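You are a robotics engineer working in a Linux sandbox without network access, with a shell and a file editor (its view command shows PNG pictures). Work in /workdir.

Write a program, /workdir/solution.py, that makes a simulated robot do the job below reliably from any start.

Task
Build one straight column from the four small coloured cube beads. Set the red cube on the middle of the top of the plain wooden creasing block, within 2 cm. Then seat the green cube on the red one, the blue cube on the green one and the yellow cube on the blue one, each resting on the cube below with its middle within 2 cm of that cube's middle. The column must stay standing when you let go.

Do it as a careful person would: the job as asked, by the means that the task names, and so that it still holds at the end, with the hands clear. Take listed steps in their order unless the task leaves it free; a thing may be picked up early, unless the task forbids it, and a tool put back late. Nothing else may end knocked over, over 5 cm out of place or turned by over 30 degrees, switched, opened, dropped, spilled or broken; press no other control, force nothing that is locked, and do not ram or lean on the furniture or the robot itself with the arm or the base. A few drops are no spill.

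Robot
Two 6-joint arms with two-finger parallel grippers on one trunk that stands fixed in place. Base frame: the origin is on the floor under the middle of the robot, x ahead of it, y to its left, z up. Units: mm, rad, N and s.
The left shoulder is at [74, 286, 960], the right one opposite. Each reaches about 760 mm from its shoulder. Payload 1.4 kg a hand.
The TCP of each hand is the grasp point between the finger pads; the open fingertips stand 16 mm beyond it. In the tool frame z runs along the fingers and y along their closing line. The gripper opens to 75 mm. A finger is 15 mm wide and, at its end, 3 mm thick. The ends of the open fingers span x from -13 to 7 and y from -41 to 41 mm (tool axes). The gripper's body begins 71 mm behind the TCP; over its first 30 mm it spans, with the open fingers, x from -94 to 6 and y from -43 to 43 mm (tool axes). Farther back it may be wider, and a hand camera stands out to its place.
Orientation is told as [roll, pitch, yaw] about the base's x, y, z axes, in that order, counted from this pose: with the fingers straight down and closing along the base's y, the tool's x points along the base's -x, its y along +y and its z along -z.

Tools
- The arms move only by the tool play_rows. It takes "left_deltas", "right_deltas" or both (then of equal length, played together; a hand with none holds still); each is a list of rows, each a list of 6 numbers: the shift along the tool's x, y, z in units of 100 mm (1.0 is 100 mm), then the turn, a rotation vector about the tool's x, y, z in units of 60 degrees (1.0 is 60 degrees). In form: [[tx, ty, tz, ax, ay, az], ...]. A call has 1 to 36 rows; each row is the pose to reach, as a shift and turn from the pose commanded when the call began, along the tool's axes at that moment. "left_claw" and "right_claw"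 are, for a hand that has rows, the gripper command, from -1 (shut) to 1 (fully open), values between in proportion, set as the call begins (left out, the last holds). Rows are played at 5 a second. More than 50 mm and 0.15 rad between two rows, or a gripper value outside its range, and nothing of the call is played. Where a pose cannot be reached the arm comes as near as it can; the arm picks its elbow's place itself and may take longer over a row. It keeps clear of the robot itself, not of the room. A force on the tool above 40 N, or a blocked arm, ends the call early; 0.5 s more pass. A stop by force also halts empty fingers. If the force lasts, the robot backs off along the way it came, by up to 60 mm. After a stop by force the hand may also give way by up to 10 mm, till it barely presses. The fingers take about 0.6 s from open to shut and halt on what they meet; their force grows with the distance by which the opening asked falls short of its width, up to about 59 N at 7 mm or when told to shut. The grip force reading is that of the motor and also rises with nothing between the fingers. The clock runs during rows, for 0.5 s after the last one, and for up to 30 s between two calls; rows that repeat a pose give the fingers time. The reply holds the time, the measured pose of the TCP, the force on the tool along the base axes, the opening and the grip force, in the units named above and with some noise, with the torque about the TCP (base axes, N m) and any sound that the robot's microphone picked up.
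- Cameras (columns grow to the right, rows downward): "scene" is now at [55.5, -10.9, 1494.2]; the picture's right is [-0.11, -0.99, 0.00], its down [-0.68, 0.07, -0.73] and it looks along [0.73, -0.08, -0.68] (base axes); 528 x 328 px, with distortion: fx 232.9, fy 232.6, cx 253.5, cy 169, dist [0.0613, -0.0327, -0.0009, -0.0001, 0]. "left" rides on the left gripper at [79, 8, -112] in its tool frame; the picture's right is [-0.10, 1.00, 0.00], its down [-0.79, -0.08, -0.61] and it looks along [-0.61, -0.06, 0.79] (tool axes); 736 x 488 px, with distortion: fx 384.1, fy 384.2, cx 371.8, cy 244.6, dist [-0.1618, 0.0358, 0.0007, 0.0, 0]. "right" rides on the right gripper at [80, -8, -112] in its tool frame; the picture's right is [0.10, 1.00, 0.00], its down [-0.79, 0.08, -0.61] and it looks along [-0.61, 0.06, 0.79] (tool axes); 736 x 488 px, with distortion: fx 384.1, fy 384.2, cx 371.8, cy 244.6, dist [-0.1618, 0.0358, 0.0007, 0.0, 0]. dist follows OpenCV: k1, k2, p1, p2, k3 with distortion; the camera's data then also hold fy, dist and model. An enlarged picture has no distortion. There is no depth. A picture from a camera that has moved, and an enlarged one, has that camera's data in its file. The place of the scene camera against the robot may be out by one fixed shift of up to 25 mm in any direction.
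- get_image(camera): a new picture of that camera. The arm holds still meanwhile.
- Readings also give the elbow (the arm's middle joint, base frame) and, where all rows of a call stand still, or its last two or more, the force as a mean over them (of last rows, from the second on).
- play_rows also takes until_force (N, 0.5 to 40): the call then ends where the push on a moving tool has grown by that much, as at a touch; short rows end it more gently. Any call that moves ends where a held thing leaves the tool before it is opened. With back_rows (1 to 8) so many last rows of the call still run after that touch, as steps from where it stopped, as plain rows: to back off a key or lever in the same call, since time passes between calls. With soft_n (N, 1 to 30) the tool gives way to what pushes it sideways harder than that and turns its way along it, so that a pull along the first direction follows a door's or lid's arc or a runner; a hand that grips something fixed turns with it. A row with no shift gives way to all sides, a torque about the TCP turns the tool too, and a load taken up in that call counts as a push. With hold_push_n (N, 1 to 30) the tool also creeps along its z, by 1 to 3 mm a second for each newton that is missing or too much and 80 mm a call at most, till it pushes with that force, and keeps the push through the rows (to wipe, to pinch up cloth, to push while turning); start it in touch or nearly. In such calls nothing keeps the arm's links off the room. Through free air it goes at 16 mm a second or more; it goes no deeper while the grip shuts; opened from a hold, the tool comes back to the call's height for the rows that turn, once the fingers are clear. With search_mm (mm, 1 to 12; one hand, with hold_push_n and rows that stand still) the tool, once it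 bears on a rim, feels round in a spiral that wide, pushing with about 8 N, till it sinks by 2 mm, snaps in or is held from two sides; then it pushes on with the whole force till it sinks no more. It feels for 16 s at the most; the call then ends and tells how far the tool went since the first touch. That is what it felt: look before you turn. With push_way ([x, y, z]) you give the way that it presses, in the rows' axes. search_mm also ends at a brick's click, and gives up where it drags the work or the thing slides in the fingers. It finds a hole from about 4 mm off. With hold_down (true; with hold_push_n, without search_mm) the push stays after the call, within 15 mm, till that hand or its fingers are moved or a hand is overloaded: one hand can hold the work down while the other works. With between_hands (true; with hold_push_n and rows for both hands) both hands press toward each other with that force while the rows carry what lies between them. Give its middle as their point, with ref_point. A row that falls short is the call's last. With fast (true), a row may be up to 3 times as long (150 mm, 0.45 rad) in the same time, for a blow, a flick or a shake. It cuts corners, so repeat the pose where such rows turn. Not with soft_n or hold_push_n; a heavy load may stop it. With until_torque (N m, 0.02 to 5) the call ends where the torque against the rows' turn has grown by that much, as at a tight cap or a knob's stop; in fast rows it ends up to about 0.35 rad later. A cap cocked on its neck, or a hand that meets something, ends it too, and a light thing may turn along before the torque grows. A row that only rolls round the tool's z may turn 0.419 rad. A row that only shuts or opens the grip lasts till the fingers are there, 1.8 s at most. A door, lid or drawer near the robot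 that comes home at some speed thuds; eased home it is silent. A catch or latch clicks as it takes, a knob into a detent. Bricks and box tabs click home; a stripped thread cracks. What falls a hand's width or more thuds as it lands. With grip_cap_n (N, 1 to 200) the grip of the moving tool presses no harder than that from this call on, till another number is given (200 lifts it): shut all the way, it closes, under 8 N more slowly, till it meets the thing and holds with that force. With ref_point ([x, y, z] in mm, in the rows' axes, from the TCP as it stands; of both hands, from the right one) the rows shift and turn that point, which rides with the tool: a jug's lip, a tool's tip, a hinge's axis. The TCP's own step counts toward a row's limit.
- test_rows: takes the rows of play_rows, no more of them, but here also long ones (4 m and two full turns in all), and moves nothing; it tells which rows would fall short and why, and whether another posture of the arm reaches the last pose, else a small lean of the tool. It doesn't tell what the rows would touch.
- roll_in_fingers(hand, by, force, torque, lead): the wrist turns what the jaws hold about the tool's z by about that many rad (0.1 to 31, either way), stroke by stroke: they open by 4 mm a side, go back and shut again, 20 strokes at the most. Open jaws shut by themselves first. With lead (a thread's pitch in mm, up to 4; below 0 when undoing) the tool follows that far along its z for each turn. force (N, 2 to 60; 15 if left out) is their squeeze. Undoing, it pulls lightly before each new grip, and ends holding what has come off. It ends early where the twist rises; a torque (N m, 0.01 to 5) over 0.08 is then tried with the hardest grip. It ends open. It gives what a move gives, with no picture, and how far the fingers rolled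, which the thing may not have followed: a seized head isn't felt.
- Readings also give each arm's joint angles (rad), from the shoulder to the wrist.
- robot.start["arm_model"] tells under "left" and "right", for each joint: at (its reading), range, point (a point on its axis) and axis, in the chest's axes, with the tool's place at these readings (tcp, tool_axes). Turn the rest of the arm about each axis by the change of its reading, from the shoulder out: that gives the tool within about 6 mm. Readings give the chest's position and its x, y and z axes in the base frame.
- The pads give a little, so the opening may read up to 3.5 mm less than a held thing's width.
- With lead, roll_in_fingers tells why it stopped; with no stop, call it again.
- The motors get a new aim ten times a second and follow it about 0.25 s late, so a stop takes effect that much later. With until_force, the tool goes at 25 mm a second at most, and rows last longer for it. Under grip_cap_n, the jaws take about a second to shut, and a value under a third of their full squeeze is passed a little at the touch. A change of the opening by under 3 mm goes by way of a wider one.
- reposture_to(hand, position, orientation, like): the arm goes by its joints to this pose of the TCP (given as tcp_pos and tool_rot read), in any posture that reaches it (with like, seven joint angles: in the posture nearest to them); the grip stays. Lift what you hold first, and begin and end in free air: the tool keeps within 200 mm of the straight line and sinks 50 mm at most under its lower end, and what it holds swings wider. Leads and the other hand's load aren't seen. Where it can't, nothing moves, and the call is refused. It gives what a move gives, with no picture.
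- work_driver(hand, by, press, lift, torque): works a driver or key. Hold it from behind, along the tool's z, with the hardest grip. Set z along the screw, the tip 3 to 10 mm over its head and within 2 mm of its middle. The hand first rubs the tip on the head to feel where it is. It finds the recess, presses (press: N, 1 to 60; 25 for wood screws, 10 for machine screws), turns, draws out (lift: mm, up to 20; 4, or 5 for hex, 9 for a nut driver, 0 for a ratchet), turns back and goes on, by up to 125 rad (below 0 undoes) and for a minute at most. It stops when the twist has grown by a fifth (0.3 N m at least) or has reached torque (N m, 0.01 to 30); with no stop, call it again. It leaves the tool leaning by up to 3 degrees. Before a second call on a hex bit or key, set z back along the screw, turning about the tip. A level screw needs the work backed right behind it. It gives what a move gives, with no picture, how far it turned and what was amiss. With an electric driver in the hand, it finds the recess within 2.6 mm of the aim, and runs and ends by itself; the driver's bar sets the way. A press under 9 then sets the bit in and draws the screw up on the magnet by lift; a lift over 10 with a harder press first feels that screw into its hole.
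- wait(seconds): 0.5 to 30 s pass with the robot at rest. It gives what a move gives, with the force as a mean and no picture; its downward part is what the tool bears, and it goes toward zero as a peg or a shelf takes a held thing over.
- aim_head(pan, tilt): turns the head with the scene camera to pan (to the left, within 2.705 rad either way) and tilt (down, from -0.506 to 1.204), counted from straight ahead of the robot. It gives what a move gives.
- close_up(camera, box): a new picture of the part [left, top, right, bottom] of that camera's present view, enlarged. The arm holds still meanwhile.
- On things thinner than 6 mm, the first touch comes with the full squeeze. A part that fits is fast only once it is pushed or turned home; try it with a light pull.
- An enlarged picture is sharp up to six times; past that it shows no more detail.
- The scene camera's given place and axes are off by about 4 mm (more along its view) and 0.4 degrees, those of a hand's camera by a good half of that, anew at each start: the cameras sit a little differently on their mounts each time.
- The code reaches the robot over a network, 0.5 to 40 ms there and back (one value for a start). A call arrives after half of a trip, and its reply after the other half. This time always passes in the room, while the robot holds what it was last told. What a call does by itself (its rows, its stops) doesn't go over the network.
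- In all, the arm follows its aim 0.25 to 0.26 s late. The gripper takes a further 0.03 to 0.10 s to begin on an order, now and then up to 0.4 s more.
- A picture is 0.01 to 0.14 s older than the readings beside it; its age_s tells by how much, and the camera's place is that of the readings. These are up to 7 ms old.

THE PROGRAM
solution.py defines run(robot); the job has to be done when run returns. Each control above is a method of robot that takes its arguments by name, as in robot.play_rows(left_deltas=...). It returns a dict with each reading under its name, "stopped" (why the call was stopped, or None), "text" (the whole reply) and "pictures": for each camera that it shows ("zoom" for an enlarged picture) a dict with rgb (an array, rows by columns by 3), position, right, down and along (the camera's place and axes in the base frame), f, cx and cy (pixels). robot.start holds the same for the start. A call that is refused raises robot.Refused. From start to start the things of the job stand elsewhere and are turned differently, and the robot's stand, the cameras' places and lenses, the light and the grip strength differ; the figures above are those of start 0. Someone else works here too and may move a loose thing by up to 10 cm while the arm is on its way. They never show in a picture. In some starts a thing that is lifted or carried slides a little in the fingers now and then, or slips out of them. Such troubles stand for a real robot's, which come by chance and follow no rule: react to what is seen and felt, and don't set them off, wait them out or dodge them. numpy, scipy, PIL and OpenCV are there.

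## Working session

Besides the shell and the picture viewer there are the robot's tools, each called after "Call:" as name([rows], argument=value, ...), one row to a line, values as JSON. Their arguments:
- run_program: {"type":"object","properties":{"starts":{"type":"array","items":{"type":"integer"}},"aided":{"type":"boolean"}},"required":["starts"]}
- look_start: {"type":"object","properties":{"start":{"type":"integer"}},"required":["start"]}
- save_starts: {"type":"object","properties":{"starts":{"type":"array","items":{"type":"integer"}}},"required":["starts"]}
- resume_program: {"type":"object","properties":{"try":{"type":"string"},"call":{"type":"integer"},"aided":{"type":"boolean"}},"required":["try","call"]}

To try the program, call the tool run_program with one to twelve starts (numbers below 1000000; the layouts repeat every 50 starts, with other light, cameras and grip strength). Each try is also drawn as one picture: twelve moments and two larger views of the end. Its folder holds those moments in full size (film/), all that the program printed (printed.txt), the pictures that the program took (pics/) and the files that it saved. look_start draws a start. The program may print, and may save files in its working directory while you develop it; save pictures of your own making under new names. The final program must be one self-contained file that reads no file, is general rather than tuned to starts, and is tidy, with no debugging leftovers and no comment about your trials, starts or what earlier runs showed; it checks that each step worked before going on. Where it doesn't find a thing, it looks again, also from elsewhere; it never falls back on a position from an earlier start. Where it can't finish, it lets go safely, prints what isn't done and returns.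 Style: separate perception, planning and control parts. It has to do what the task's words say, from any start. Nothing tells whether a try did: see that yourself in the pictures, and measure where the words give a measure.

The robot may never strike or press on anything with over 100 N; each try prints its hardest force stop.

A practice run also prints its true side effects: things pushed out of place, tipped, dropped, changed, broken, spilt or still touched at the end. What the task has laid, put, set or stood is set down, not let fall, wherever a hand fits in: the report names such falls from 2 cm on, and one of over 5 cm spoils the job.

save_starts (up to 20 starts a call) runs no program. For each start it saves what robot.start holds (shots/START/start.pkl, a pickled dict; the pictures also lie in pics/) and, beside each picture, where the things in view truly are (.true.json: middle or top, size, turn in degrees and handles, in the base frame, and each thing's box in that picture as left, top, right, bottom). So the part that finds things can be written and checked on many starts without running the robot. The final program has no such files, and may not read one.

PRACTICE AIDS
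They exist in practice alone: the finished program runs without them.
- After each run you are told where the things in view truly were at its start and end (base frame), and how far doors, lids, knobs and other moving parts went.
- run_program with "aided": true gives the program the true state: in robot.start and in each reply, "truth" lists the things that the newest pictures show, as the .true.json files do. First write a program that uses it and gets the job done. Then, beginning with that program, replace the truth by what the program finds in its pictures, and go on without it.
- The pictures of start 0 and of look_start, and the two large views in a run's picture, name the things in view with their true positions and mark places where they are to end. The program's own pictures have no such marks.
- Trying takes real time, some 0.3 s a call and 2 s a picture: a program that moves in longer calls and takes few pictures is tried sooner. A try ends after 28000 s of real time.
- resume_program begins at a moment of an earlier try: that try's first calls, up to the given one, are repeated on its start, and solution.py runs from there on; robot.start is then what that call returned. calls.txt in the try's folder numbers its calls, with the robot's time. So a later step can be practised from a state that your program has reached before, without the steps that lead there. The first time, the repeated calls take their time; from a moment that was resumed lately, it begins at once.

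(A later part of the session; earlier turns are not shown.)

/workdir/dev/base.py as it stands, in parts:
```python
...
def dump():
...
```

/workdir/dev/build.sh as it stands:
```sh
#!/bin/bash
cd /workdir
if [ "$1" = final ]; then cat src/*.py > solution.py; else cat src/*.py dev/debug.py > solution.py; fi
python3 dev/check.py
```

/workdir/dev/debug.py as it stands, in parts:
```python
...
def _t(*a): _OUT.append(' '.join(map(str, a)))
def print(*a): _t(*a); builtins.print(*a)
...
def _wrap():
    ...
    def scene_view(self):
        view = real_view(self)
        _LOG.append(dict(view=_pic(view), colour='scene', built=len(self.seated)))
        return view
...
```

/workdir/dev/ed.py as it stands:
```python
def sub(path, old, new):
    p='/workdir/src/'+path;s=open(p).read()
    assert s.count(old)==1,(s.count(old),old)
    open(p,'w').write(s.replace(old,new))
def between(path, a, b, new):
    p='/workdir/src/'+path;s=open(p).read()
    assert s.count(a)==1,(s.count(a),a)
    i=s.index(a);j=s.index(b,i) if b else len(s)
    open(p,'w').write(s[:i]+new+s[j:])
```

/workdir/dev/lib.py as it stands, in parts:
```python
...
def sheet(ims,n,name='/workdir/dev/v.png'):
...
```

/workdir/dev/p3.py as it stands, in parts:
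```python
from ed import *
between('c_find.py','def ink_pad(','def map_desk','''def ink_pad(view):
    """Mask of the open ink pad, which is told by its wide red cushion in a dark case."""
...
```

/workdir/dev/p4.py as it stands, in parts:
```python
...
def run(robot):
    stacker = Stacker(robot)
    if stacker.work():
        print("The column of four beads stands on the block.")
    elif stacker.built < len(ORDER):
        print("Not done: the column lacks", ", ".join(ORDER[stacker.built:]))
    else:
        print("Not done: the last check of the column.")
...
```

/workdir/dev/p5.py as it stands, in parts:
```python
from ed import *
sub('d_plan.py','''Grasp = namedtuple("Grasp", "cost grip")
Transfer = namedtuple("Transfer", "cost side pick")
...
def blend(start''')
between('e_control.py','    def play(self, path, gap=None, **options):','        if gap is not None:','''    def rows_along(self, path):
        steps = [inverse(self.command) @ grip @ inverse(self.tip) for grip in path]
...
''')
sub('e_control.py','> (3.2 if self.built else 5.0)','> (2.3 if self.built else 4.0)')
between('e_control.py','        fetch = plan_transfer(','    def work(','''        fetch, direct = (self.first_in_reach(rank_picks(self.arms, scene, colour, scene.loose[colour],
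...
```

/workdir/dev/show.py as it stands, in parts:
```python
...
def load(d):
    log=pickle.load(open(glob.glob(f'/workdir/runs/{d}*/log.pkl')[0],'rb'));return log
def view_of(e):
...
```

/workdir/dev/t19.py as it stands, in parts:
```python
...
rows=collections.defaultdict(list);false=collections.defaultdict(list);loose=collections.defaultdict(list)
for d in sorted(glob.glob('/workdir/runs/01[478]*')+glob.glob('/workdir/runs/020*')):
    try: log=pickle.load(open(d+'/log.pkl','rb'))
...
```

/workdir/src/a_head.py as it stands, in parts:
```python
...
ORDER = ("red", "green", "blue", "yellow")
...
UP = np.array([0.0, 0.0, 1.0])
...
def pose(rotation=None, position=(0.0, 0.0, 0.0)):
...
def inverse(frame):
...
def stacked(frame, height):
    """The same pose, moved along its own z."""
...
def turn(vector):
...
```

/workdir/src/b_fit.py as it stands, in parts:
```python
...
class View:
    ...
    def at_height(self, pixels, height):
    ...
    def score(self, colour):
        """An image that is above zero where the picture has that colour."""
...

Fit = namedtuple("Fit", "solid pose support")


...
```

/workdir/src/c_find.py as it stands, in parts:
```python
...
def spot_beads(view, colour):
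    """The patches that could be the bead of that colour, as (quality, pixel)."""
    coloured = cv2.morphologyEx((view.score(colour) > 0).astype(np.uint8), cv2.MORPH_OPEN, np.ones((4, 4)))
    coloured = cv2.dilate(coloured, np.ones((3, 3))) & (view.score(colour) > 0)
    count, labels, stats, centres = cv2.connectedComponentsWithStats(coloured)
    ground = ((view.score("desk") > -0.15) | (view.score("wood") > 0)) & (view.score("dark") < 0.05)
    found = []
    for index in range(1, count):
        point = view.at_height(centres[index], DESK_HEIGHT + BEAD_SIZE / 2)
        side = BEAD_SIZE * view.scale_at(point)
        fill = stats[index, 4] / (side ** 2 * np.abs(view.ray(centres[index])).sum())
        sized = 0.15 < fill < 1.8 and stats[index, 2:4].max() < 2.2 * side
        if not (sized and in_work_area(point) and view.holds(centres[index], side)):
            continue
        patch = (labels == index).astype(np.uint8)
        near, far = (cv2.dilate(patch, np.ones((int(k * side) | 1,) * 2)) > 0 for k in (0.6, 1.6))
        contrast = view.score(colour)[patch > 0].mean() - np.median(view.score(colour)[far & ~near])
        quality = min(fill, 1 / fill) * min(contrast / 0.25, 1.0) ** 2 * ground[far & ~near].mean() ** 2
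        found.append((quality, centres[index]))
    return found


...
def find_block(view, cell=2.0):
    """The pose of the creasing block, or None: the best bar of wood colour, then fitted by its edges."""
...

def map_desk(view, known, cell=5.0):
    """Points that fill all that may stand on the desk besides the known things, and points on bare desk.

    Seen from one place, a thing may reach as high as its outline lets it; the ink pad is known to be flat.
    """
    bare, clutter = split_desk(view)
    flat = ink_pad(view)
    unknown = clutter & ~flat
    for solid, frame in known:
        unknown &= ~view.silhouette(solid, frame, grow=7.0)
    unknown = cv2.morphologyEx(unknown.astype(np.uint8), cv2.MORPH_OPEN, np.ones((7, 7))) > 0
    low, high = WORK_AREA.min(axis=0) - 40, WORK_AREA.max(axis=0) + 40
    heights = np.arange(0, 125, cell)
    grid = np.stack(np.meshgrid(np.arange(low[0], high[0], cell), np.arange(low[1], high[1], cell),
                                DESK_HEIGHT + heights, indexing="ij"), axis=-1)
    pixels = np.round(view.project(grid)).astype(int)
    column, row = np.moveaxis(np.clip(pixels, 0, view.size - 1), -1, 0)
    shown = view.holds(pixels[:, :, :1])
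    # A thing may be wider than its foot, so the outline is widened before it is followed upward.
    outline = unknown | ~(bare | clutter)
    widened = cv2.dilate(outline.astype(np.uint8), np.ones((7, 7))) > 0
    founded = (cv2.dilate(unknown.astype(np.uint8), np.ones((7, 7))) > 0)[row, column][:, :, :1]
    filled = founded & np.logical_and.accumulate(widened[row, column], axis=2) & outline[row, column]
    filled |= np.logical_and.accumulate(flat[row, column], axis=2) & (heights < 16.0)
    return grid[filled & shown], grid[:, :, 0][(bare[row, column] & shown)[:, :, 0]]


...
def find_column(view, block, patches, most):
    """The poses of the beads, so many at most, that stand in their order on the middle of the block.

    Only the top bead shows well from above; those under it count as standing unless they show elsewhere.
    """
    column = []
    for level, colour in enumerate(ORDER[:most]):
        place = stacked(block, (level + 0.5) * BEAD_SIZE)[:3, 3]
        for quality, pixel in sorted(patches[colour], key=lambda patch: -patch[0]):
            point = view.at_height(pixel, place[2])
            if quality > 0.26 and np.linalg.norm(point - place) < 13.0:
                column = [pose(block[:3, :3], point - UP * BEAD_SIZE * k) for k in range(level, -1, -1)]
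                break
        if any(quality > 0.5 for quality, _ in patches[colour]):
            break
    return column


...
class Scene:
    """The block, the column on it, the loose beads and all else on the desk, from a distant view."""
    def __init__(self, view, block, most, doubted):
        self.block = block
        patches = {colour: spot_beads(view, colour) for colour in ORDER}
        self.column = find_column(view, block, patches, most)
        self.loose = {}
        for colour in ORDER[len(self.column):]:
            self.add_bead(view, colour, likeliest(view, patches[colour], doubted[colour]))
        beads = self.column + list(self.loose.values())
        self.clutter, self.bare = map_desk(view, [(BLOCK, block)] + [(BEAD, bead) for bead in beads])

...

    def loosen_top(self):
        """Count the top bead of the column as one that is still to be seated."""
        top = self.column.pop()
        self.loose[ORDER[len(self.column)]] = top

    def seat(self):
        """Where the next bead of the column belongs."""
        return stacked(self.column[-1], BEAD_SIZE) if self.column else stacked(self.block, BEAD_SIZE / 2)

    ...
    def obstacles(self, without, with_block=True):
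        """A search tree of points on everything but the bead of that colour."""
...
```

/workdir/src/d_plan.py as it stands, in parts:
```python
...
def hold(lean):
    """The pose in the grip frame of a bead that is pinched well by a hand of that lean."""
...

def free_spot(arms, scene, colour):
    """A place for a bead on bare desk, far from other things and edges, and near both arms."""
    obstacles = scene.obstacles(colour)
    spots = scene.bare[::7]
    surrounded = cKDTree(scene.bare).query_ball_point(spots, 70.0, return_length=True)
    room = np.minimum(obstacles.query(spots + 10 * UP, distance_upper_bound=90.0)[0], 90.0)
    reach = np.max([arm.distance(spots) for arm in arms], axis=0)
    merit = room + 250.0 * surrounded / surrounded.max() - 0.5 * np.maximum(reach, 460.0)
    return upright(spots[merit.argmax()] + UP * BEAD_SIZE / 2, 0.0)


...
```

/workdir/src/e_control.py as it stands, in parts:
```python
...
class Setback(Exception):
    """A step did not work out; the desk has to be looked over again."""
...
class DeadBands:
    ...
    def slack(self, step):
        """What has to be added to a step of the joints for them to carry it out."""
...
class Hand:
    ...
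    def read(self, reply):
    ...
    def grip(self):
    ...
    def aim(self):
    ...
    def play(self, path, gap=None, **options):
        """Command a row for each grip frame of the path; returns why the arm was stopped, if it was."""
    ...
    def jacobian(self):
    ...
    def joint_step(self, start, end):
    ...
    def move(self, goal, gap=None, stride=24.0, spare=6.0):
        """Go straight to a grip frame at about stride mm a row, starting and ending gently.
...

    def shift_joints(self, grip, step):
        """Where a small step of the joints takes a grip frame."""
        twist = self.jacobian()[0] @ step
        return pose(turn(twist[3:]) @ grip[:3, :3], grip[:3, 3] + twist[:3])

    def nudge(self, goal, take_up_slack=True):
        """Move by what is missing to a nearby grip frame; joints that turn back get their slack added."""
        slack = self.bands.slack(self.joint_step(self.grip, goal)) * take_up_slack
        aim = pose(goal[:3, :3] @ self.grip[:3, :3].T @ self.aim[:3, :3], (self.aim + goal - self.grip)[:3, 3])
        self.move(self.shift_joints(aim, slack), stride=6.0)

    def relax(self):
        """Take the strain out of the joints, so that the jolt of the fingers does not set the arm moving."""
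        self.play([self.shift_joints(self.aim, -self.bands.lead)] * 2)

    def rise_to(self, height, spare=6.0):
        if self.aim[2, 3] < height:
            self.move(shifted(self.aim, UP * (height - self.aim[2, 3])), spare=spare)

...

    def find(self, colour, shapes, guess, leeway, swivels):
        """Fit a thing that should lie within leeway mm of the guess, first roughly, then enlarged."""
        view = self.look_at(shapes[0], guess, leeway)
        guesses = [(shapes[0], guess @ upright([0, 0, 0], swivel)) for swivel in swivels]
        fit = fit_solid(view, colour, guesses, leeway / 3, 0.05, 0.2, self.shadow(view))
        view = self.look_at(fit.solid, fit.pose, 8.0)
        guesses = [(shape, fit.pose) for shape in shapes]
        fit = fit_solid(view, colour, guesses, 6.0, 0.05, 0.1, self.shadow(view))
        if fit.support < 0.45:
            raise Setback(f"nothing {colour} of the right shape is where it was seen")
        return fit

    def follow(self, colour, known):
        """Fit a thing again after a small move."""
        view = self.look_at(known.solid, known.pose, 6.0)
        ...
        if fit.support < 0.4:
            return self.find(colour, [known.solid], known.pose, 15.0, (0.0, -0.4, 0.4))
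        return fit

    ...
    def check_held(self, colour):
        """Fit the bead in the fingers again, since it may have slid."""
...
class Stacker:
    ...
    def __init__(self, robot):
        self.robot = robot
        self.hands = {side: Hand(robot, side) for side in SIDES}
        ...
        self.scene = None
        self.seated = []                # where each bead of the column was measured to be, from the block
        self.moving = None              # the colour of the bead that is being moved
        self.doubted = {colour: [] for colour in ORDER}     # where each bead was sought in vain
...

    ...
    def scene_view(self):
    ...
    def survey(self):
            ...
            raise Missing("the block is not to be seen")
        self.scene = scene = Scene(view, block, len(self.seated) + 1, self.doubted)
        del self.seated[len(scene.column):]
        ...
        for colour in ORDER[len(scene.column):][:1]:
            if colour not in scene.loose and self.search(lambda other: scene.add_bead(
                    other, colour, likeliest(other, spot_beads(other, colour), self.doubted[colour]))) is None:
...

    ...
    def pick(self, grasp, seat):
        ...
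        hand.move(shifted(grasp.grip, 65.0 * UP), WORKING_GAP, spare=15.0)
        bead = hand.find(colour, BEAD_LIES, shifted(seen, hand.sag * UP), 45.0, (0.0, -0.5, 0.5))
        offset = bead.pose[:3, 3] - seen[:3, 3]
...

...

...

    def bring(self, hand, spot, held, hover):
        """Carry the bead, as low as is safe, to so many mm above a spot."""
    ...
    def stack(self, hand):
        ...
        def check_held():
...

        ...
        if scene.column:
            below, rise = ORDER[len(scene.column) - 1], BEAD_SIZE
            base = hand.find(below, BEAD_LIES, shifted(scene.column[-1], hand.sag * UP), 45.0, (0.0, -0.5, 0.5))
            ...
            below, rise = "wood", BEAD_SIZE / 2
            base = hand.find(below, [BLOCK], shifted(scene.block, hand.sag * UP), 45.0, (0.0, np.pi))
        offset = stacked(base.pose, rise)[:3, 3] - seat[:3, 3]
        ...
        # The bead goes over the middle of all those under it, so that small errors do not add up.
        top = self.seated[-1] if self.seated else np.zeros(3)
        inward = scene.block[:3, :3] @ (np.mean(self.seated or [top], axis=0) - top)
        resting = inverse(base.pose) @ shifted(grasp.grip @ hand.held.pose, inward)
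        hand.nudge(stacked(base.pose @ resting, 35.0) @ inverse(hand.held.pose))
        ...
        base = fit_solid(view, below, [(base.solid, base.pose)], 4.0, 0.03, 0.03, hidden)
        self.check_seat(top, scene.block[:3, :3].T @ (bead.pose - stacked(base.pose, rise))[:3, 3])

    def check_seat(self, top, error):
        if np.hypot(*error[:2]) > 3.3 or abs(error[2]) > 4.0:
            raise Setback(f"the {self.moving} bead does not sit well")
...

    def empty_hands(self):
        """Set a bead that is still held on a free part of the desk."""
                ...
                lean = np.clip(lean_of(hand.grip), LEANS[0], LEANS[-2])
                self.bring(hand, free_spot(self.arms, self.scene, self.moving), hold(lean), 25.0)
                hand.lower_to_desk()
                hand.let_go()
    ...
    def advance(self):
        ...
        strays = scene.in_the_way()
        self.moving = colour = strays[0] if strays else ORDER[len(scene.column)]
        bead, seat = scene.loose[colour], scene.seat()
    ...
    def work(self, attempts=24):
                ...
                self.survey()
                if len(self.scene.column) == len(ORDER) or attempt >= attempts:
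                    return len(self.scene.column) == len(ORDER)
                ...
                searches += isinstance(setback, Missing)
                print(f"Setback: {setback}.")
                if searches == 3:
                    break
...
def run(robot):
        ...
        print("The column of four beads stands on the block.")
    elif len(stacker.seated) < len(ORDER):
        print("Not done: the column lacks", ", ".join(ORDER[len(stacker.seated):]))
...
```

```bash
cd /workdir/dev && python3 - <<'E'
from ed import *
between('c_find.py','    def loosen_top(','    def seat(self)','')
sub('c_find.py','''def map_desk(view, known, cell=5.0):''','''def map_desk(view, known=(), cell=5.0):''')
between('e_control.py','    def shift_joints(','    def rise_to(','''    def nudge(self, goal, take_up_slack=True):
        """Move by what is missing to a nearby grip frame; joints that turn back get their slack added."""
        extra = self.jacobian()[0] @ self.bands.slack(self.joint_step(self.grip, goal)) * take_up_slack
        self.move(pose(turn(extra[3:]) @ goal[:3, :3] @ self.grip[:3, :3].T @ self.aim[:3, :3],
                       self.aim[:3, 3] + goal[:3, 3] - self.grip[:3, 3] + extra[:3]), stride=6.0)

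    def relax(self):
        """Take the strain out of the joints, so that the jolt of the fingers does not set the arm moving."""
        self.play([self.grip] * 2)

''')
sub('e_control.py','''        self.seated = []                # where each bead of the column was measured to be, from the block
''','''        self.built = 0                  # how many beads were last seen to stand in the column
        self.stagger = np.zeros((len(ORDER), 3))    # how far each sits off the one below, in the block's axes
        self.leeway = 45.0              # how far from the place seen from afar a hand camera seeks a thing
''')
between('e_control.py','        self.scene = scene = Scene(','            if colour not in scene.loose','''        self.scene = scene = Scene(view, block, self.built + 1, self.doubted)
        self.built = len(scene.column)
        for colour in ORDER[self.built:self.built + 1]:
''')
s=open('/workdir/src/e_control.py').read()
s=s.replace("hand.sag * UP), 45.0, (0.0, -0.5, 0.5))","hand.sag * UP), self.leeway)").replace("hand.sag * UP), 45.0, (0.0, np.pi))","hand.sag * UP), self.leeway, (0.0, np.pi))")
s=s.replace("def find(self, colour, shapes, guess, leeway, swivels):","def find(self, colour, shapes, guess, leeway, swivels=(0.0, -0.5, 0.5)):").replace("known.pose, 15.0, (0.0, -0.4, 0.4))","known.pose, 15.0)")
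s=s.replace("ORDER[len(scene.column) - 1]","ORDER[self.built - 1]").replace("ORDER[len(scene.column)]","ORDER[self.built]")
s=s.replace("len(self.scene.column)","self.built").replace("len(stacker.seated)","stacker.built")
open('/workdir/src/e_control.py','w').write(s)
between('e_control.py','        top = self.seated[-1]','        resting = inverse(','''        self.stagger[self.built:] = 0.0
        places = np.cumsum(self.stagger, axis=0)[:max(self.built, 1)]
        inward = scene.block[:3, :3] @ (places.mean(axis=0) - places[-1])
''')
between('e_control.py','        self.check_seat(top,','    def empty_hands(','''        self.check_seat(scene.block[:3, :3].T @ (bead.pose - stacked(base.pose, rise))[:3, 3])

    def check_seat(self, error):
        if np.hypot(*error[:2]) > 5.5 or abs(error[2]) > 4.0:
            raise Setback(f"the {self.moving} bead does not sit where it was put")
        self.stagger[self.built, :2] = error[:2]

''')
sub('e_control.py','''                self.bring(hand, free_spot(self.arms, self.scene, self.moving), hold(lean), 25.0)
''','''                _, bare = map_desk(self.scene_view())
                spot = free_spot(self.arms, self.scene.obstacles(self.moving), bare)
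                self.bring(hand, spot, hold(lean), 25.0)
''')
sub('e_control.py','''                print(f"Setback: {setback}.")
''','''                self.leeway = min(self.leeway + 10.0, 85.0)
                print(f"Setback: {setback}.")
''')
between('d_plan.py','def free_spot(','    room = ','''def free_spot(arms, obstacles, bare):
    """A place for a bead among the points of bare desk, far from other things and edges, near both arms."""
    spots = bare[::7]
    surrounded = cKDTree(bare).query_ball_point(spots, 70.0, return_length=True)
''')
sub('c_find.py','''        self.clutter, self.bare = map_desk(''','''        self.clutter, _ = map_desk(''')
s=open('debug.py').read()
s=s.replace("built=len(self.seated)","built=self.built")
s=s.replace("""    def check_seat(self, top, error):
        _t('seated', self.moving, error); return real_seat(self, top, error)""","""    def check_seat(self, error):
        _t('seated', self.moving, error); return real_seat(self, error)""")
open('debug.py','w').write(s)
E
./build.sh; sed -n '/^class Stacker/,$p' ../src/e_control.py | sed -n '/def stack/,$p'
```

```text
unused: ['time']
    def stack(self, hand):
        colour, scene = self.moving, self.scene
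        seat = scene.seat()

        def check_held():
            hand.check_held(colour)
            if not 0.1 < lean_of(inverse(hand.held.pose)) < 1.02:
                raise Setback(f"the {colour} bead has turned in the fingers")

        check_held()
        self.bring(hand, seat, hand.held.pose, 38.0)
        check_held()
        if scene.column:
            below, rise = ORDER[self.built - 1], BEAD_SIZE
            base = hand.find(below, BEAD_LIES, shifted(scene.column[-1], hand.sag * UP), self.leeway)
        else:
            below, rise = "wood", BEAD_SIZE / 2
            base = hand.find(below, [BLOCK], shifted(scene.block, hand.sag * UP), self.leeway, (0.0, np.pi))
        offset = stacked(base.pose, rise)[:3, 3] - seat[:3, 3]
        hand.sag = offset[2]
        grasp = self.first_in_reach(rank_grasps(hand.arm, scene.obstacles(colour, with_block=False),
                                                stacked(base.pose, rise), hand.held.pose, 1.0, offset))
        # The bead goes over the middle of all those under it, so that small errors do not add up.
        self.stagger[self.built:] = 0.0
        places = np.cumsum(self.stagger, axis=0)[:max(self.built, 1)]
        inward = scene.block[:3, :3] @ (places.mean(axis=0) - places[-1])
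        resting = inverse(base.pose) @ shifted(grasp.grip @ hand.held.pose, inward)
        hand.nudge(stacked(base.pose @ resting, 35.0) @ inverse(hand.held.pose))

        def measure():
            nonlocal base
            check_held()
            base = hand.follow(below, base)
            return hand.grip @ hand.held.pose, base.pose @ resting

        hand.descend(measure, tolerance=0.8 if scene.column else 1.2, clearance=0.8)
        bead = hand.held._replace(pose=hand.grip @ hand.held.pose)
        hand.let_go()
        bead = hand.follow(colour, bead)
        view = hand.look_at(base.solid, base.pose, 8.0)
        hidden = hand.shadow(view) | view.silhouette(bead.solid, bead.pose, grow=0.7)
        base = fit_solid(view, below, [(base.solid, base.pose)], 4.0, 0.03, 0.03, hidden)
        self.check_seat(scene.block[:3, :3].T @ (bead.pose - stacked(base.pose, rise))[:3, 3])

    def check_seat(self, error):
        if np.hypot(*error[:2]) > 5.5 or abs(error[2]) > 4.0:
            raise Setback(f"the {self.moving} bead does not sit where it was put")
        self.stagger[self.built, :2] = error[:2]

    def empty_hands(self):
        """Set a bead that is still held on a free part of the desk."""
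        for hand in self.hands.values():
            if hand.held:
                hand.set_gap(None)
            if hand.has_bead():
                lean = np.clip(lean_of(hand.grip), LEANS[0], LEANS[-2])
                _, bare = map_desk(self.scene_view())
                spot = free_spot(self.arms, self.scene.obstacles(self.moving), bare)
                self.bring(hand, spot, hold(lean), 25.0)
                hand.lower_to_desk()
                hand.let_go()
            elif hand.held:
                hand.held = None
                hand.rise_to(hand.grip[2, 3] + 35.0)

    def advance(self):
        """Take up one bead, and seat it on the column if it is the next and that can be done well."""
        scene = self.scene
        strays = scene.in_the_way()
        self.moving = colour = strays[0] if strays else ORDER[self.built]
        bead, seat = scene.loose[colour], scene.seat()
        self.doubted[colour].append(bead[:3, 3])
        fetch = self.first_in_reach(rank_picks(self.arms, scene, colour, bead, None, self.failed))
        for direct in [] if strays else rank_picks(self.arms, scene, colour, bead, seat, self.failed):
            if direct.cost < fetch.cost + 4.0 and self.hands[direct.side].reaches(direct.grip):
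                self.pick(direct, seat)
                self.stack(self.hands[direct.side])
                return
        self.pick(fetch, None)

    def work(self, attempts=24):
        """Tell whether the whole column was seen to stand; the last rounds only clear the hands."""
        searches = 0
        for attempt in range(attempts + 3):
            try:
                self.empty_hands()
                self.survey()
                if self.built == len(ORDER) or attempt >= attempts:
                    return self.built == len(ORDER)
                self.advance()
            except (Setback, self.robot.Refused) as setback:
                searches += isinstance(setback, Missing)
                self.leeway = min(self.leeway + 10.0, 85.0)
                print(f"Setback: {setback}.")
                if searches == 3:
                    break
        return False


def run(robot):
    stacker = Stacker(robot)
    if stacker.work():
        print("The column of four beads stands on the block.")
    elif stacker.built < len(ORDER):
        print("Not done: the column lacks", ", ".join(ORDER[stacker.built:]))
    else:
        print("Not done: the last check of the column.")
```

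```bash
cd /workdir/dev && python3 - <<'E'
from ed import *
sub('e_control.py','''        self.scene = scene = Scene(view, block, self.built + 1, self.doubted)
        self.built = len(scene.column)
''','''        self.scene = scene = Scene(view, block, self.brought, self.doubted)
        self.built = len(scene.column)
''')
sub('e_control.py','''        self.built = 0                  # how many beads were last seen to stand in the column
''','''        self.brought = 0                # how many beads were ever carried to the column
        self.built = 0                  # how many were last seen to stand in it
''')
sub('e_control.py','''        check_held()
        self.bring(hand, seat''','''        check_held()
        self.brought = max(self.brought, self.built + 1)
        self.bring(hand, seat''')
s=open('debug.py').read().replace("built=self.built","built=self.brought");open('debug.py','w').write(s)
E
./build.sh
cat > t20.py <<'E'
from show import *
ims=[]
for d in sorted(glob.glob('/workdir/runs/01[478]*')+glob.glob('/workdir/runs/02[05]*')):
    try: log=pickle.load(open(d+'/log.pkl','rb'))
    except Exception: continue
    n=0
    for i,e in enumerate(log):
        if e['colour']!='scene': continue
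        n+=1
        if n>5: break
        if not(e['built']==4 or (n==1 and d.endswith('020_start80'))): continue
        v=view_of(e);c='yellow' if n>1 else 'red'
        q,p=max(spot_beads(v,c),key=lambda x:x[0])
        if q<0.62:
            print(d,i,c,q)
            ims+=[cv2.resize(cv2.getRectSubPix(x,(70,70),tuple(map(float,p))),(280,280),interpolation=cv2.INTER_CUBIC) for x in (v.rgb.astype(np.uint8),np.repeat(np.clip(128+v.score(c)*300,0,255).astype(np.uint8)[...,None],3,2))]
sheet(ims,len(ims))
E
rm -f v.png; python3 t20.py
```

```text
unused: ['time']
/workdir/runs/018_start65 106 yellow 0.343596985919622
```

View /workdir/dev/v.png

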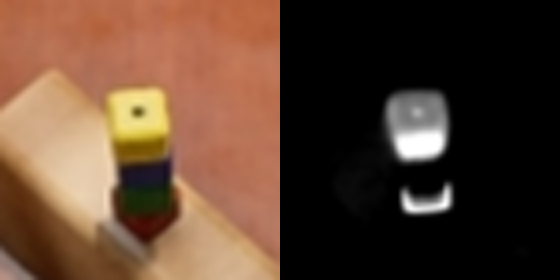

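```bash
cd /workdir/dev && cat > t21.py <<'E'
from show import *
import collections,os
if not os.path.exists('/tmp/sc.pkl'):
    out=[]
    for d in sorted(glob.glob('/workdir/runs/00[78]*')+glob.glob('/workdir/runs/01[478]*')+glob.glob('/workdir/runs/02[05]*')):
        try: log=pickle.load(open(d+'/log.pkl','rb'))
        except Exception: continue
        n=0
        for i,e in enumerate(log):
            if e['colour']!='scene' or 'built' not in e: continue
            n+=1
            if n>5: break
            B=find_block(view_of(e))
            if B is not None: out.append((d[-11:],i,e,B))
    pickle.dump(out,open('/tmp/sc.pkl','wb'))
S=pickle.load(open('/tmp/sc.pkl','rb'));print(len(S))
R=collections.defaultdict(list)
for d,i,e,B in S:
    v=view_of(e);v.score('red');base=dict(v.scores)
    for t in (0,.05,.1,.15):
        for level,c in enumerate(ORDER):
            v.scores=dict(base);v.scores[c]=base[c]+t
            place=stacked(B,(level+.5)*12)[:3,3];P=spot_beads(v,c)
            isnear=[np.linalg.norm(v.at_height(p,place[2])-place)<13 for q,p in P]
            near=max([q for (q,p),k in zip(P,isnear) if k],default=0)
            rest=sorted([q for (q,p),k in zip(P,isnear) if not k],reverse=True)+[0,0]
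            b=e['built']
            if level>=b: R[c,t,'loose'].append(rest[0]);R[c,t,'false'].append(rest[1]);R[c,t,'falsetop'].append(near)
            else:
                R[c,t,'false'].append(rest[0]);R[c,t,'top' if level==b-1 else 'covered'].append(near)
for c in ORDER:
    for t in (0,.05,.1,.15):
        print(c,t,'loose',np.sort(R[c,t,'loose'])[:4],'top',np.sort(R[c,t,'top'])[:4],'false',np.sort(R[c,t,'false'])[-4:],'cov',np.sort(R[c,t,'covered'])[-3:],'ft',max(R[c,t,'falsetop']))
E
python3 t21.py
```

```text
Traceback (most recent call last):
  File "/workdir/dev/t21.py", line 10, in <module>
    if e['colour']!='scene' or 'built' not in e: continue
       ~^^^^^^^^^^
TypeError: tuple indices must be integers or slices, not str
```

```bash
cd /workdir/dev && sed -i "s/if e\['colour'\]!='scene' or/if not isinstance(e,dict) or e['colour']!='scene' or/" t21.py && python3 t21.py
```

```text
105
red 0 loose [0.4  0.74 0.79 0.85] top [0.57 0.64 0.66 0.68] false [0.18 0.18 0.19 0.22] cov [0.2  0.2  0.21] ft 0
red 0.05 loose [0.77 0.81 0.84 0.87] top [0.67 0.69 0.73 0.73] false [0.26 0.27 0.27 0.3 ] cov [0.22 0.22 0.23] ft 0
red 0.1 loose [0.08 0.68 0.76 0.76] top [0.76 0.78 0.79 0.81] false [0.25 0.25 0.25 0.27] cov [0.25 0.25 0.25] ft 0
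red 0.15 loose [0.04 0.1  0.12 0.14] top [0.   0.83 0.84 0.85] false [0.31 0.32 0.33 0.33] cov [0.27 0.29 0.3 ] ft 0
green 0 loose [0.6  0.61 0.63 0.65] top [0.64 0.71 0.72 0.73] false [0.26 0.27 0.27 0.27] cov [0.23 0.25 0.77] ft 0
green 0.05 loose [0.63 0.64 0.69 0.69] top [0.68 0.75 0.77 0.78] false [0.44 0.44 0.45 0.45] cov [0.27 0.27 0.84] ft 0
green 0.1 loose [0.66 0.68 0.72 0.72] top [0.73 0.81 0.81 0.82] false [0.53 0.55 0.55 0.56] cov [0.29 0.32 0.87] ft 0
green 0.15 loose [0.69 0.71 0.71 0.77] top [0.   0.7  0.72 0.73] false [0.9  0.93 0.97 0.98] cov [0.33 0.33 0.91] ft 0.1353213371760704
blue 0 loose [0.68 0.69 0.69 0.7 ] top [0.   0.62 0.64 0.66] false [0.17 0.26 0.3  0.84] cov [0.14 0.15 0.21] ft 0
blue 0.05 loose [0.72 0.72 0.72 0.73] top [0.   0.66 0.66 0.69] false [0.25 0.25 0.26 0.87] cov [0.17 0.17 0.23] ft 0
blue 0.1 loose [0.65 0.66 0.7  0.74] top [0.   0.71 0.71 0.72] false [0.2  0.2  0.21 0.93] cov [0.17 0.18 0.28] ft 0
blue 0.15 loose [0.46 0.46 0.48 0.75] top [0.   0.67 0.67 0.68] false [0.25 0.28 0.33 0.98] cov [0.2  0.21 0.29] ft 0
yellow 0 loose [0.58 0.58 0.59 0.59] top [0.34 0.67 0.67 0.69] false [0.07 0.07 0.08 0.08] cov [] ft 0
yellow 0.05 loose [0.62 0.63 0.63 0.64] top [0.63 0.68 0.69 0.69] false [0.1  0.1  0.1  0.11] cov [] ft 0
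yellow 0.1 loose [0.65 0.67 0.68 0.68] top [0.65 0.66 0.66 0.69] false [0.14 0.15 0.15 0.15] cov [] ft 0
yellow 0.15 loose [0.69 0.71 0.71 0.71] top [0.62 0.62 0.65 0.66] false [0.14 0.14 0.16 0.21] cov [] ft 0
```

```bash
cd /workdir/dev && python3 - <<'E'
from ed import *
sub('c_find.py','''    coloured = cv2.morphologyEx((view.score(colour) > 0).astype(np.uint8), cv2.MORPH_OPEN, np.ones((4, 4)))
    coloured = cv2.dilate(coloured, np.ones((3, 3))) & (view.score(colour) > 0)
''','''    tinted = view.score(colour) > PALEST[colour]
    coloured = cv2.morphologyEx(tinted.astype(np.uint8), cv2.MORPH_OPEN, np.ones((4, 4)))
    coloured = cv2.dilate(coloured, np.ones((3, 3))) & tinted
''')
sub('b_fit.py','''Fit = namedtuple("Fit", "solid pose support")
''','''# Glare washes colours out: the lowest scores that still count as a bead's colour from afar.
PALEST = {"red": -0.035, "green": 0.0, "blue": -0.04, "yellow": -0.1}
Fit = namedtuple("Fit", "solid pose support")
''')
sub('c_find.py','quality > 0.26 and','quality > 0.3 and')
E
./build.sh
```

```text
unused: ['time']
```

Call:
run_program(starts=[72,83,88,64,54,51])

```text
start 72: the program ran to its end; ended at 345 s after 330 calls; force stops 0; side effects: none; picture: runs/026_start72/film.png
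truly, at the start (base frame, mm): bead middle [484.0, 154.0, 746.0], turned -156.0 degrees; creasing block middle [516.0, -68.0, 752.0], turned 111.0 degrees; bead middle [691.0, -27.0, 746.0], turned 179.0 degrees; bead middle [461.0, -208.0, 746.0], turned 168.0 degrees; bead middle [707.0, -67.0, 746.0], turned 167.0 degrees; folded note middle [471.0, 580.0, 744.0]; pencil pot middle [711.0, 431.0, 788.0], turned -90.0 degrees; pencil middle [729.0, 439.0, 827.0], turned -89.0 degrees; colored pencil middle [729.0, 431.0, 826.0], turned -90.0 degrees; colored pencil middle [729.0, 423.0, 827.0], turned -91.0 degrees; rubber stamp middle [570.0, 88.0, 777.0], turned -82.0 degrees; eraser middle [713.0, 387.0, 749.0], turned -34.0 degrees; pen cap middle [696.0, 309.0, 745.0], turned -158.0 degrees; tape roll middle [729.0, 340.0, 783.0], turned -20.0 degrees; tape spool middle [733.0, 339.0, 784.0], turned -20.0 degrees
truly, at the end (base frame, mm): bead middle [513.0, -69.0, 770.0], turned 111.0 degrees; creasing block middle [516.0, -68.0, 752.0], turned 111.0 degrees; bead middle [514.0, -69.0, 782.0], turned -173.0 degrees; bead middle [513.0, -69.0, 794.0], turned -172.0 degrees; bead middle [513.0, -69.0, 806.0], turned -171.0 degrees; folded note middle [471.0, 580.0, 744.0]; colored pencil middle [729.0, 423.0, 827.0], turned -91.0 degrees; colored pencil middle [729.0, 431.0, 826.0], turned -90.0 degrees; pencil middle [729.0, 439.0, 827.0], turned -89.0 degrees; pencil pot middle [711.0, 431.0, 788.0], turned -90.0 degrees
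truly, parts that move: ink pad lid turns from 0 (shut) to 178 (open) degrees: 178 at the start, 178 to 178 on the way, 178 at the end; top desk pedestal drawer slides from 0 (shut) to 325 (open) mm: 0 at the start, 0 to 0 on the way, 0 at the end
The column of four beads stands on the block.

start 83: the program ran to its end; ended at 536 s after 442 calls; force stops 0; side effects: none; picture: runs/026_start83/film.png
truly, at the start (base frame, mm): bead middle [406.0, -194.0, 746.0], turned 19.0 degrees; creasing block middle [395.0, -59.0, 752.0], turned 111.0 degrees; bead middle [595.0, -40.0, 746.0], turned -179.0 degrees; bead middle [378.0, -143.0, 746.0], turned -33.0 degrees; bead middle [561.0, -359.0, 746.0], turned 141.0 degrees; rubber stamp middle [470.0, -33.0, 777.0], turned -82.0 degrees; sticker tin lid middle [695.0, -322.0, 868.0], turned -80.0 degrees; ink pad middle [604.0, 40.0, 746.0], turned -90.0 degrees; sticker tin middle [695.0, -322.0, 800.0], turned -80.0 degrees; glue stick cap middle [715.0, -240.0, 822.0], turned -80.0 degrees
truly, at the end (base frame, mm): bead middle [393.0, -61.0, 770.0], turned 20.0 degrees; creasing block middle [395.0, -59.0, 752.0], turned 111.0 degrees; bead middle [393.0, -61.0, 782.0], turned 19.0 degrees; bead middle [392.0, -60.0, 794.0], turned -72.0 degrees; bead middle [389.0, -59.0, 806.0], turned -162.0 degrees; folded note middle [371.0, 530.0, 744.0]; pencil middle [629.0, 389.0, 827.0], turned -89.0 degrees; colored pencil middle [629.0, 373.0, 827.0], turned -91.0 degrees; colored pencil middle [629.0, 381.0, 826.0], turned -90.0 degrees; pencil pot middle [611.0, 381.0, 788.0], turned -90.0 degrees; eraser middle [613.0, 337.0, 749.0], turned -34.0 degrees; tape spool middle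 [633.0, 289.0, 784.0], turned -20.0 degrees; tape roll middle [629.0, 290.0, 783.0], turned -20.0 degrees; sticker tin lid middle [695.0, -322.0, 868.0], turned -80.0 degrees; pen cap middle [596.0, 259.0, 745.0], turned -158.0 degrees; tape dispenser middle [632.0, 288.0, 768.0], turned -20.0 degrees
truly, parts that move: top desk pedestal drawer slides from 0 (shut) to 325 (open) mm: 0 at the start, 0 to 0 on the way, 0 at the end; ink pad lid turns from 0 (shut) to 178 (open) degrees: 178 at the start, 178 to 178 on the way, 178 at the end
Setback: the green bead is not in the fingers.
Setback: nothing green of the right shape is where it was seen.
Setback: nothing green of the right shape is where it was seen.
Setback: nothing green of the right shape is where it was seen.
Setback: nothing green of the right shape is where it was seen.
Setback: nothing green of the right shape is where it was seen.
Setback: nothing green of the right shape is where it was seen.
The column of four beads stands on the block.

start 88: the program ran to its end; ended at 305 s after 306 calls; force stops 0; side effects: none; picture: runs/026_start88/film.png
truly, at the start (base frame, mm): bead middle [392.0, 133.0, 746.0], turned -112.0 degrees; creasing block middle [510.0, -43.0, 752.0], turned -138.0 degrees; bead middle [519.0, 47.0, 746.0], turned 104.0 degrees; bead middle [482.0, -121.0, 746.0], turned -20.0 degrees; bead middle [658.0, -206.0, 746.0], turned 61.0 degrees; rubber stamp middle [570.0, 68.0, 777.0], turned -82.0 degrees
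truly, at the end (base frame, mm): bead middle [513.0, -45.0, 770.0], turned -138.0 degrees; creasing block middle [510.0, -43.0, 752.0], turned -138.0 degrees; bead middle [513.0, -46.0, 782.0], turned 132.0 degrees; bead middle [514.0, -46.0, 794.0], turned 42.0 degrees; bead middle [514.0, -47.0, 806.0], turned 133.0 degrees; folded note middle [471.0, 630.0, 744.0]; colored pencil middle [729.0, 473.0, 827.0], turned -91.0 degrees; colored pencil middle [729.0, 481.0, 826.0], turned -90.0 degrees; pencil middle [729.0, 489.0, 827.0], turned -89.0 degrees; pencil pot middle [711.0, 481.0, 788.0], turned -90.0 degrees; pen cap middle [696.0, 359.0, 745.0], turned -158.0 degrees
truly, parts that move: top desk pedestal drawer slides from 0 (shut) to 325 (open) mm: 0 at the start, 0 to 0 on the way, 0 at the end; ink pad lid turns from 0 (shut) to 178 (open) degrees: 178 at the start, 178 to 178 on the way, 178 at the end; middle desk pedestal drawer slides from 0 (shut) to 325 (open) mm: 0 at the start, 0 to 0 on the way, 0 at the end
The column of four beads stands on the block.

start 64: the program ran to its end; ended at 368 s after 326 calls; force stops 0; side effects: none; picture: runs/026_start64/film.png
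truly, at the start (base frame, mm): bead middle [480.0, 114.0, 746.0], turned -78.0 degrees; creasing block middle [537.0, -221.0, 752.0], turned -169.0 degrees; bead middle [691.0, -61.0, 746.0], turned -25.0 degrees; bead middle [416.0, -203.0, 746.0], turned 60.0 degrees; bead middle [535.0, -43.0, 746.0], turned -118.0 degrees; folded note middle [471.0, 530.0, 744.0]; rubber stamp middle [570.0, 18.0, 777.0], turned -82.0 degrees
truly, at the end (base frame, mm): bead middle [537.0, -225.0, 770.0], turned -79.0 degrees; creasing block middle [537.0, -221.0, 752.0], turned -169.0 degrees; bead middle [536.0, -224.0, 782.0], turned 10.0 degrees; bead middle [536.0, -225.0, 794.0], turned 10.0 degrees; bead middle [536.0, -225.0, 806.0], turned -170.0 degrees; folded note middle [471.0, 530.0, 744.0]; pencil middle [729.0, 389.0, 827.0], turned -89.0 degrees; colored pencil middle [729.0, 373.0, 827.0], turned -91.0 degrees; colored pencil middle [729.0, 381.0, 826.0], turned -90.0 degrees; pencil pot middle [711.0, 381.0, 788.0], turned -90.0 degrees
truly, parts that move: ink pad lid turns from 0 (shut) to 178 (open) degrees: 178 at the start, 178 to 178 on the way, 178 at the end; top desk pedestal drawer slides from 0 (shut) to 325 (open) mm: 0 at the start, 0 to 0 on the way, 0 at the end
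Setback: the right arm was stopped: stopped in row 5 (right hand): the held thing left the tool; the commanded pose is now the measured one.
The column of four beads stands on the block.

start 54: the program ran to its end; ended at 346 s after 329 calls; force stops 0; side effects: none; picture: runs/026_start54/film.png
truly, at the start (base frame, mm): bead middle [433.0, 134.0, 746.0], turned 88.0 degrees; creasing block middle [450.0, 201.0, 752.0], turned -114.0 degrees; bead middle [463.0, 98.0, 746.0], turned 64.0 degrees; bead middle [413.0, -47.0, 746.0], turned -106.0 degrees; bead middle [524.0, -6.0, 746.0], turned 114.0 degrees; rubber stamp middle [520.0, 290.0, 777.0], turned -82.0 degrees; pen cap middle [646.0, 309.0, 745.0], turned -158.0 degrees; black pen middle [668.0, 254.0, 745.0], turned -158.0 degrees; ink pad middle [654.0, 90.0, 746.0], turned -90.0 degrees; tape spool middle [683.0, 339.0, 784.0], turned -20.0 degrees; colored pencil middle [679.0, 423.0, 827.0], turned -91.0 degrees; tape dispenser middle [682.0, 338.0, 768.0], turned -20.0 degrees; colored pencil middle [679.0, 431.0, 826.0], turned -90.0 degrees; pencil pot middle [661.0, 431.0, 788.0], turned -90.0 degrees; pencil middle [679.0, 439.0, 827.0], turned -89.0 degrees; folded note middle [421.0, 580.0, 744.0]
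truly, at the end (base frame, mm): bead middle [453.0, 199.0, 770.0], turned 61.0 degrees; creasing block middle [450.0, 201.0, 752.0], turned -114.0 degrees; bead middle [454.0, 198.0, 782.0], turned 59.0 degrees; bead middle [454.0, 198.0, 794.0], turned -121.0 degrees; bead middle [456.0, 197.0, 806.0], turned 149.0 degrees; rubber stamp middle [520.0, 290.0, 777.0], turned -82.0 degrees; folded note middle [421.0, 580.0, 744.0]; colored pencil middle [679.0, 423.0, 827.0], turned -91.0 degrees; colored pencil middle [679.0, 431.0, 826.0], turned -90.0 degrees; pencil middle [679.0, 439.0, 827.0], turned -89.0 degrees; pencil pot middle [661.0, 431.0, 788.0], turned -90.0 degrees; pen cap middle [646.0, 309.0, 745.0], turned -158.0 degrees; eraser middle [663.0, 387.0, 749.0], turned -34.0 degrees; tape spool middle [683.0, 339.0, 784.0], turned -20.0 degrees; tape roll middle [679.0, 340.0, 783.0], turned -20.0 degrees; tape dispenser middle [682.0, 338.0, 768.0], turned -20.0 degrees
truly, parts that move: ink pad lid turns from 0 (shut) to 178 (open) degrees: 178 at the start, 178 to 178 on the way, 178 at the end; top desk pedestal drawer slides from 0 (shut) to 325 (open) mm: 0 at the start, 0 to 0 on the way, 0 at the end; middle desk pedestal drawer slides from 0 (shut) to 325 (open) mm: 0 at the start, 0 to 0 on the way, 0 at the end
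Setback: nothing red of the right shape is where it was seen.
Setback: nothing red of the right shape is where it was seen.
The column of four beads stands on the block.

start 51: the program ran to its end; ended at 285 s after 296 calls; force stops 0; side effects: none; picture: runs/026_start51/film.png
truly, at the start (base frame, mm): bead middle [373.0, 174.0, 746.0], turned -145.0 degrees; creasing block middle [459.0, 53.0, 752.0], turned 172.0 degrees; bead middle [442.0, -10.0, 746.0], turned -33.0 degrees; bead middle [373.0, -105.0, 746.0], turned -104.0 degrees; bead middle [515.0, 96.0, 746.0], turned 23.0 degrees; rubber stamp middle [470.0, 157.0, 777.0], turned -82.0 degrees; pen cap middle [596.0, 309.0, 745.0], turned -158.0 degrees; black pen middle [618.0, 254.0, 745.0], turned -158.0 degrees; ink pad middle [604.0, 90.0, 746.0], turned -90.0 degrees; tape spool middle [633.0, 339.0, 784.0], turned -20.0 degrees; tape roll middle [629.0, 340.0, 783.0], turned -20.0 degrees; tape dispenser middle [632.0, 338.0, 768.0], turned -20.0 degrees; colored pencil middle [629.0, 423.0, 827.0], turned -91.0 degrees; eraser middle [613.0, 387.0, 749.0], turned -34.0 degrees; colored pencil middle [629.0, 431.0, 826.0], turned -90.0 degrees; pencil pot middle [611.0, 431.0, 788.0], turned -90.0 degrees
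truly, at the end (base frame, mm): bead middle [460.0, 48.0, 770.0], turned -98.0 degrees; creasing block middle [459.0, 53.0, 752.0], turned 172.0 degrees; bead middle [461.0, 49.0, 782.0], turned -7.0 degrees; bead middle [462.0, 48.0, 794.0], turned -96.0 degrees; bead middle [463.0, 48.0, 806.0], turned -6.0 degrees; folded note middle [371.0, 580.0, 744.0]; colored pencil middle [629.0, 423.0, 827.0], turned -91.0 degrees; colored pencil middle [629.0, 431.0, 826.0], turned -90.0 degrees; pencil middle [629.0, 439.0, 827.0], turned -89.0 degrees; pencil pot middle [611.0, 431.0, 788.0], turned -90.0 degrees; rubber stamp middle [470.0, 157.0, 777.0], turned -82.0 degrees; tape spool middle [633.0, 339.0, 784.0], turned -20.0 degrees; tape roll middle [629.0, 340.0, 783.0], turned -20.0 degrees; eraser middle [613.0, 387.0, 749.0], turned -34.0 degrees; pen cap middle [596.0, 309.0, 745.0], turned -158.0 degrees; tape dispenser middle [632.0, 338.0, 768.0], turned -20.0 degrees
truly, parts that move: ink pad lid turns from 0 (shut) to 178 (open) degrees: 178 at the start, 178 to 178 on the way, 178 at the end; top desk pedestal drawer slides from 0 (shut) to 325 (open) mm: 0 at the start, 0 to 0 on the way, 0 at the end; middle desk pedestal drawer slides from 0 (shut) to 325 (open) mm: 0 at the start, 0 to 0 on the way, 0 at the end
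The column of four beads stands on the block.
```

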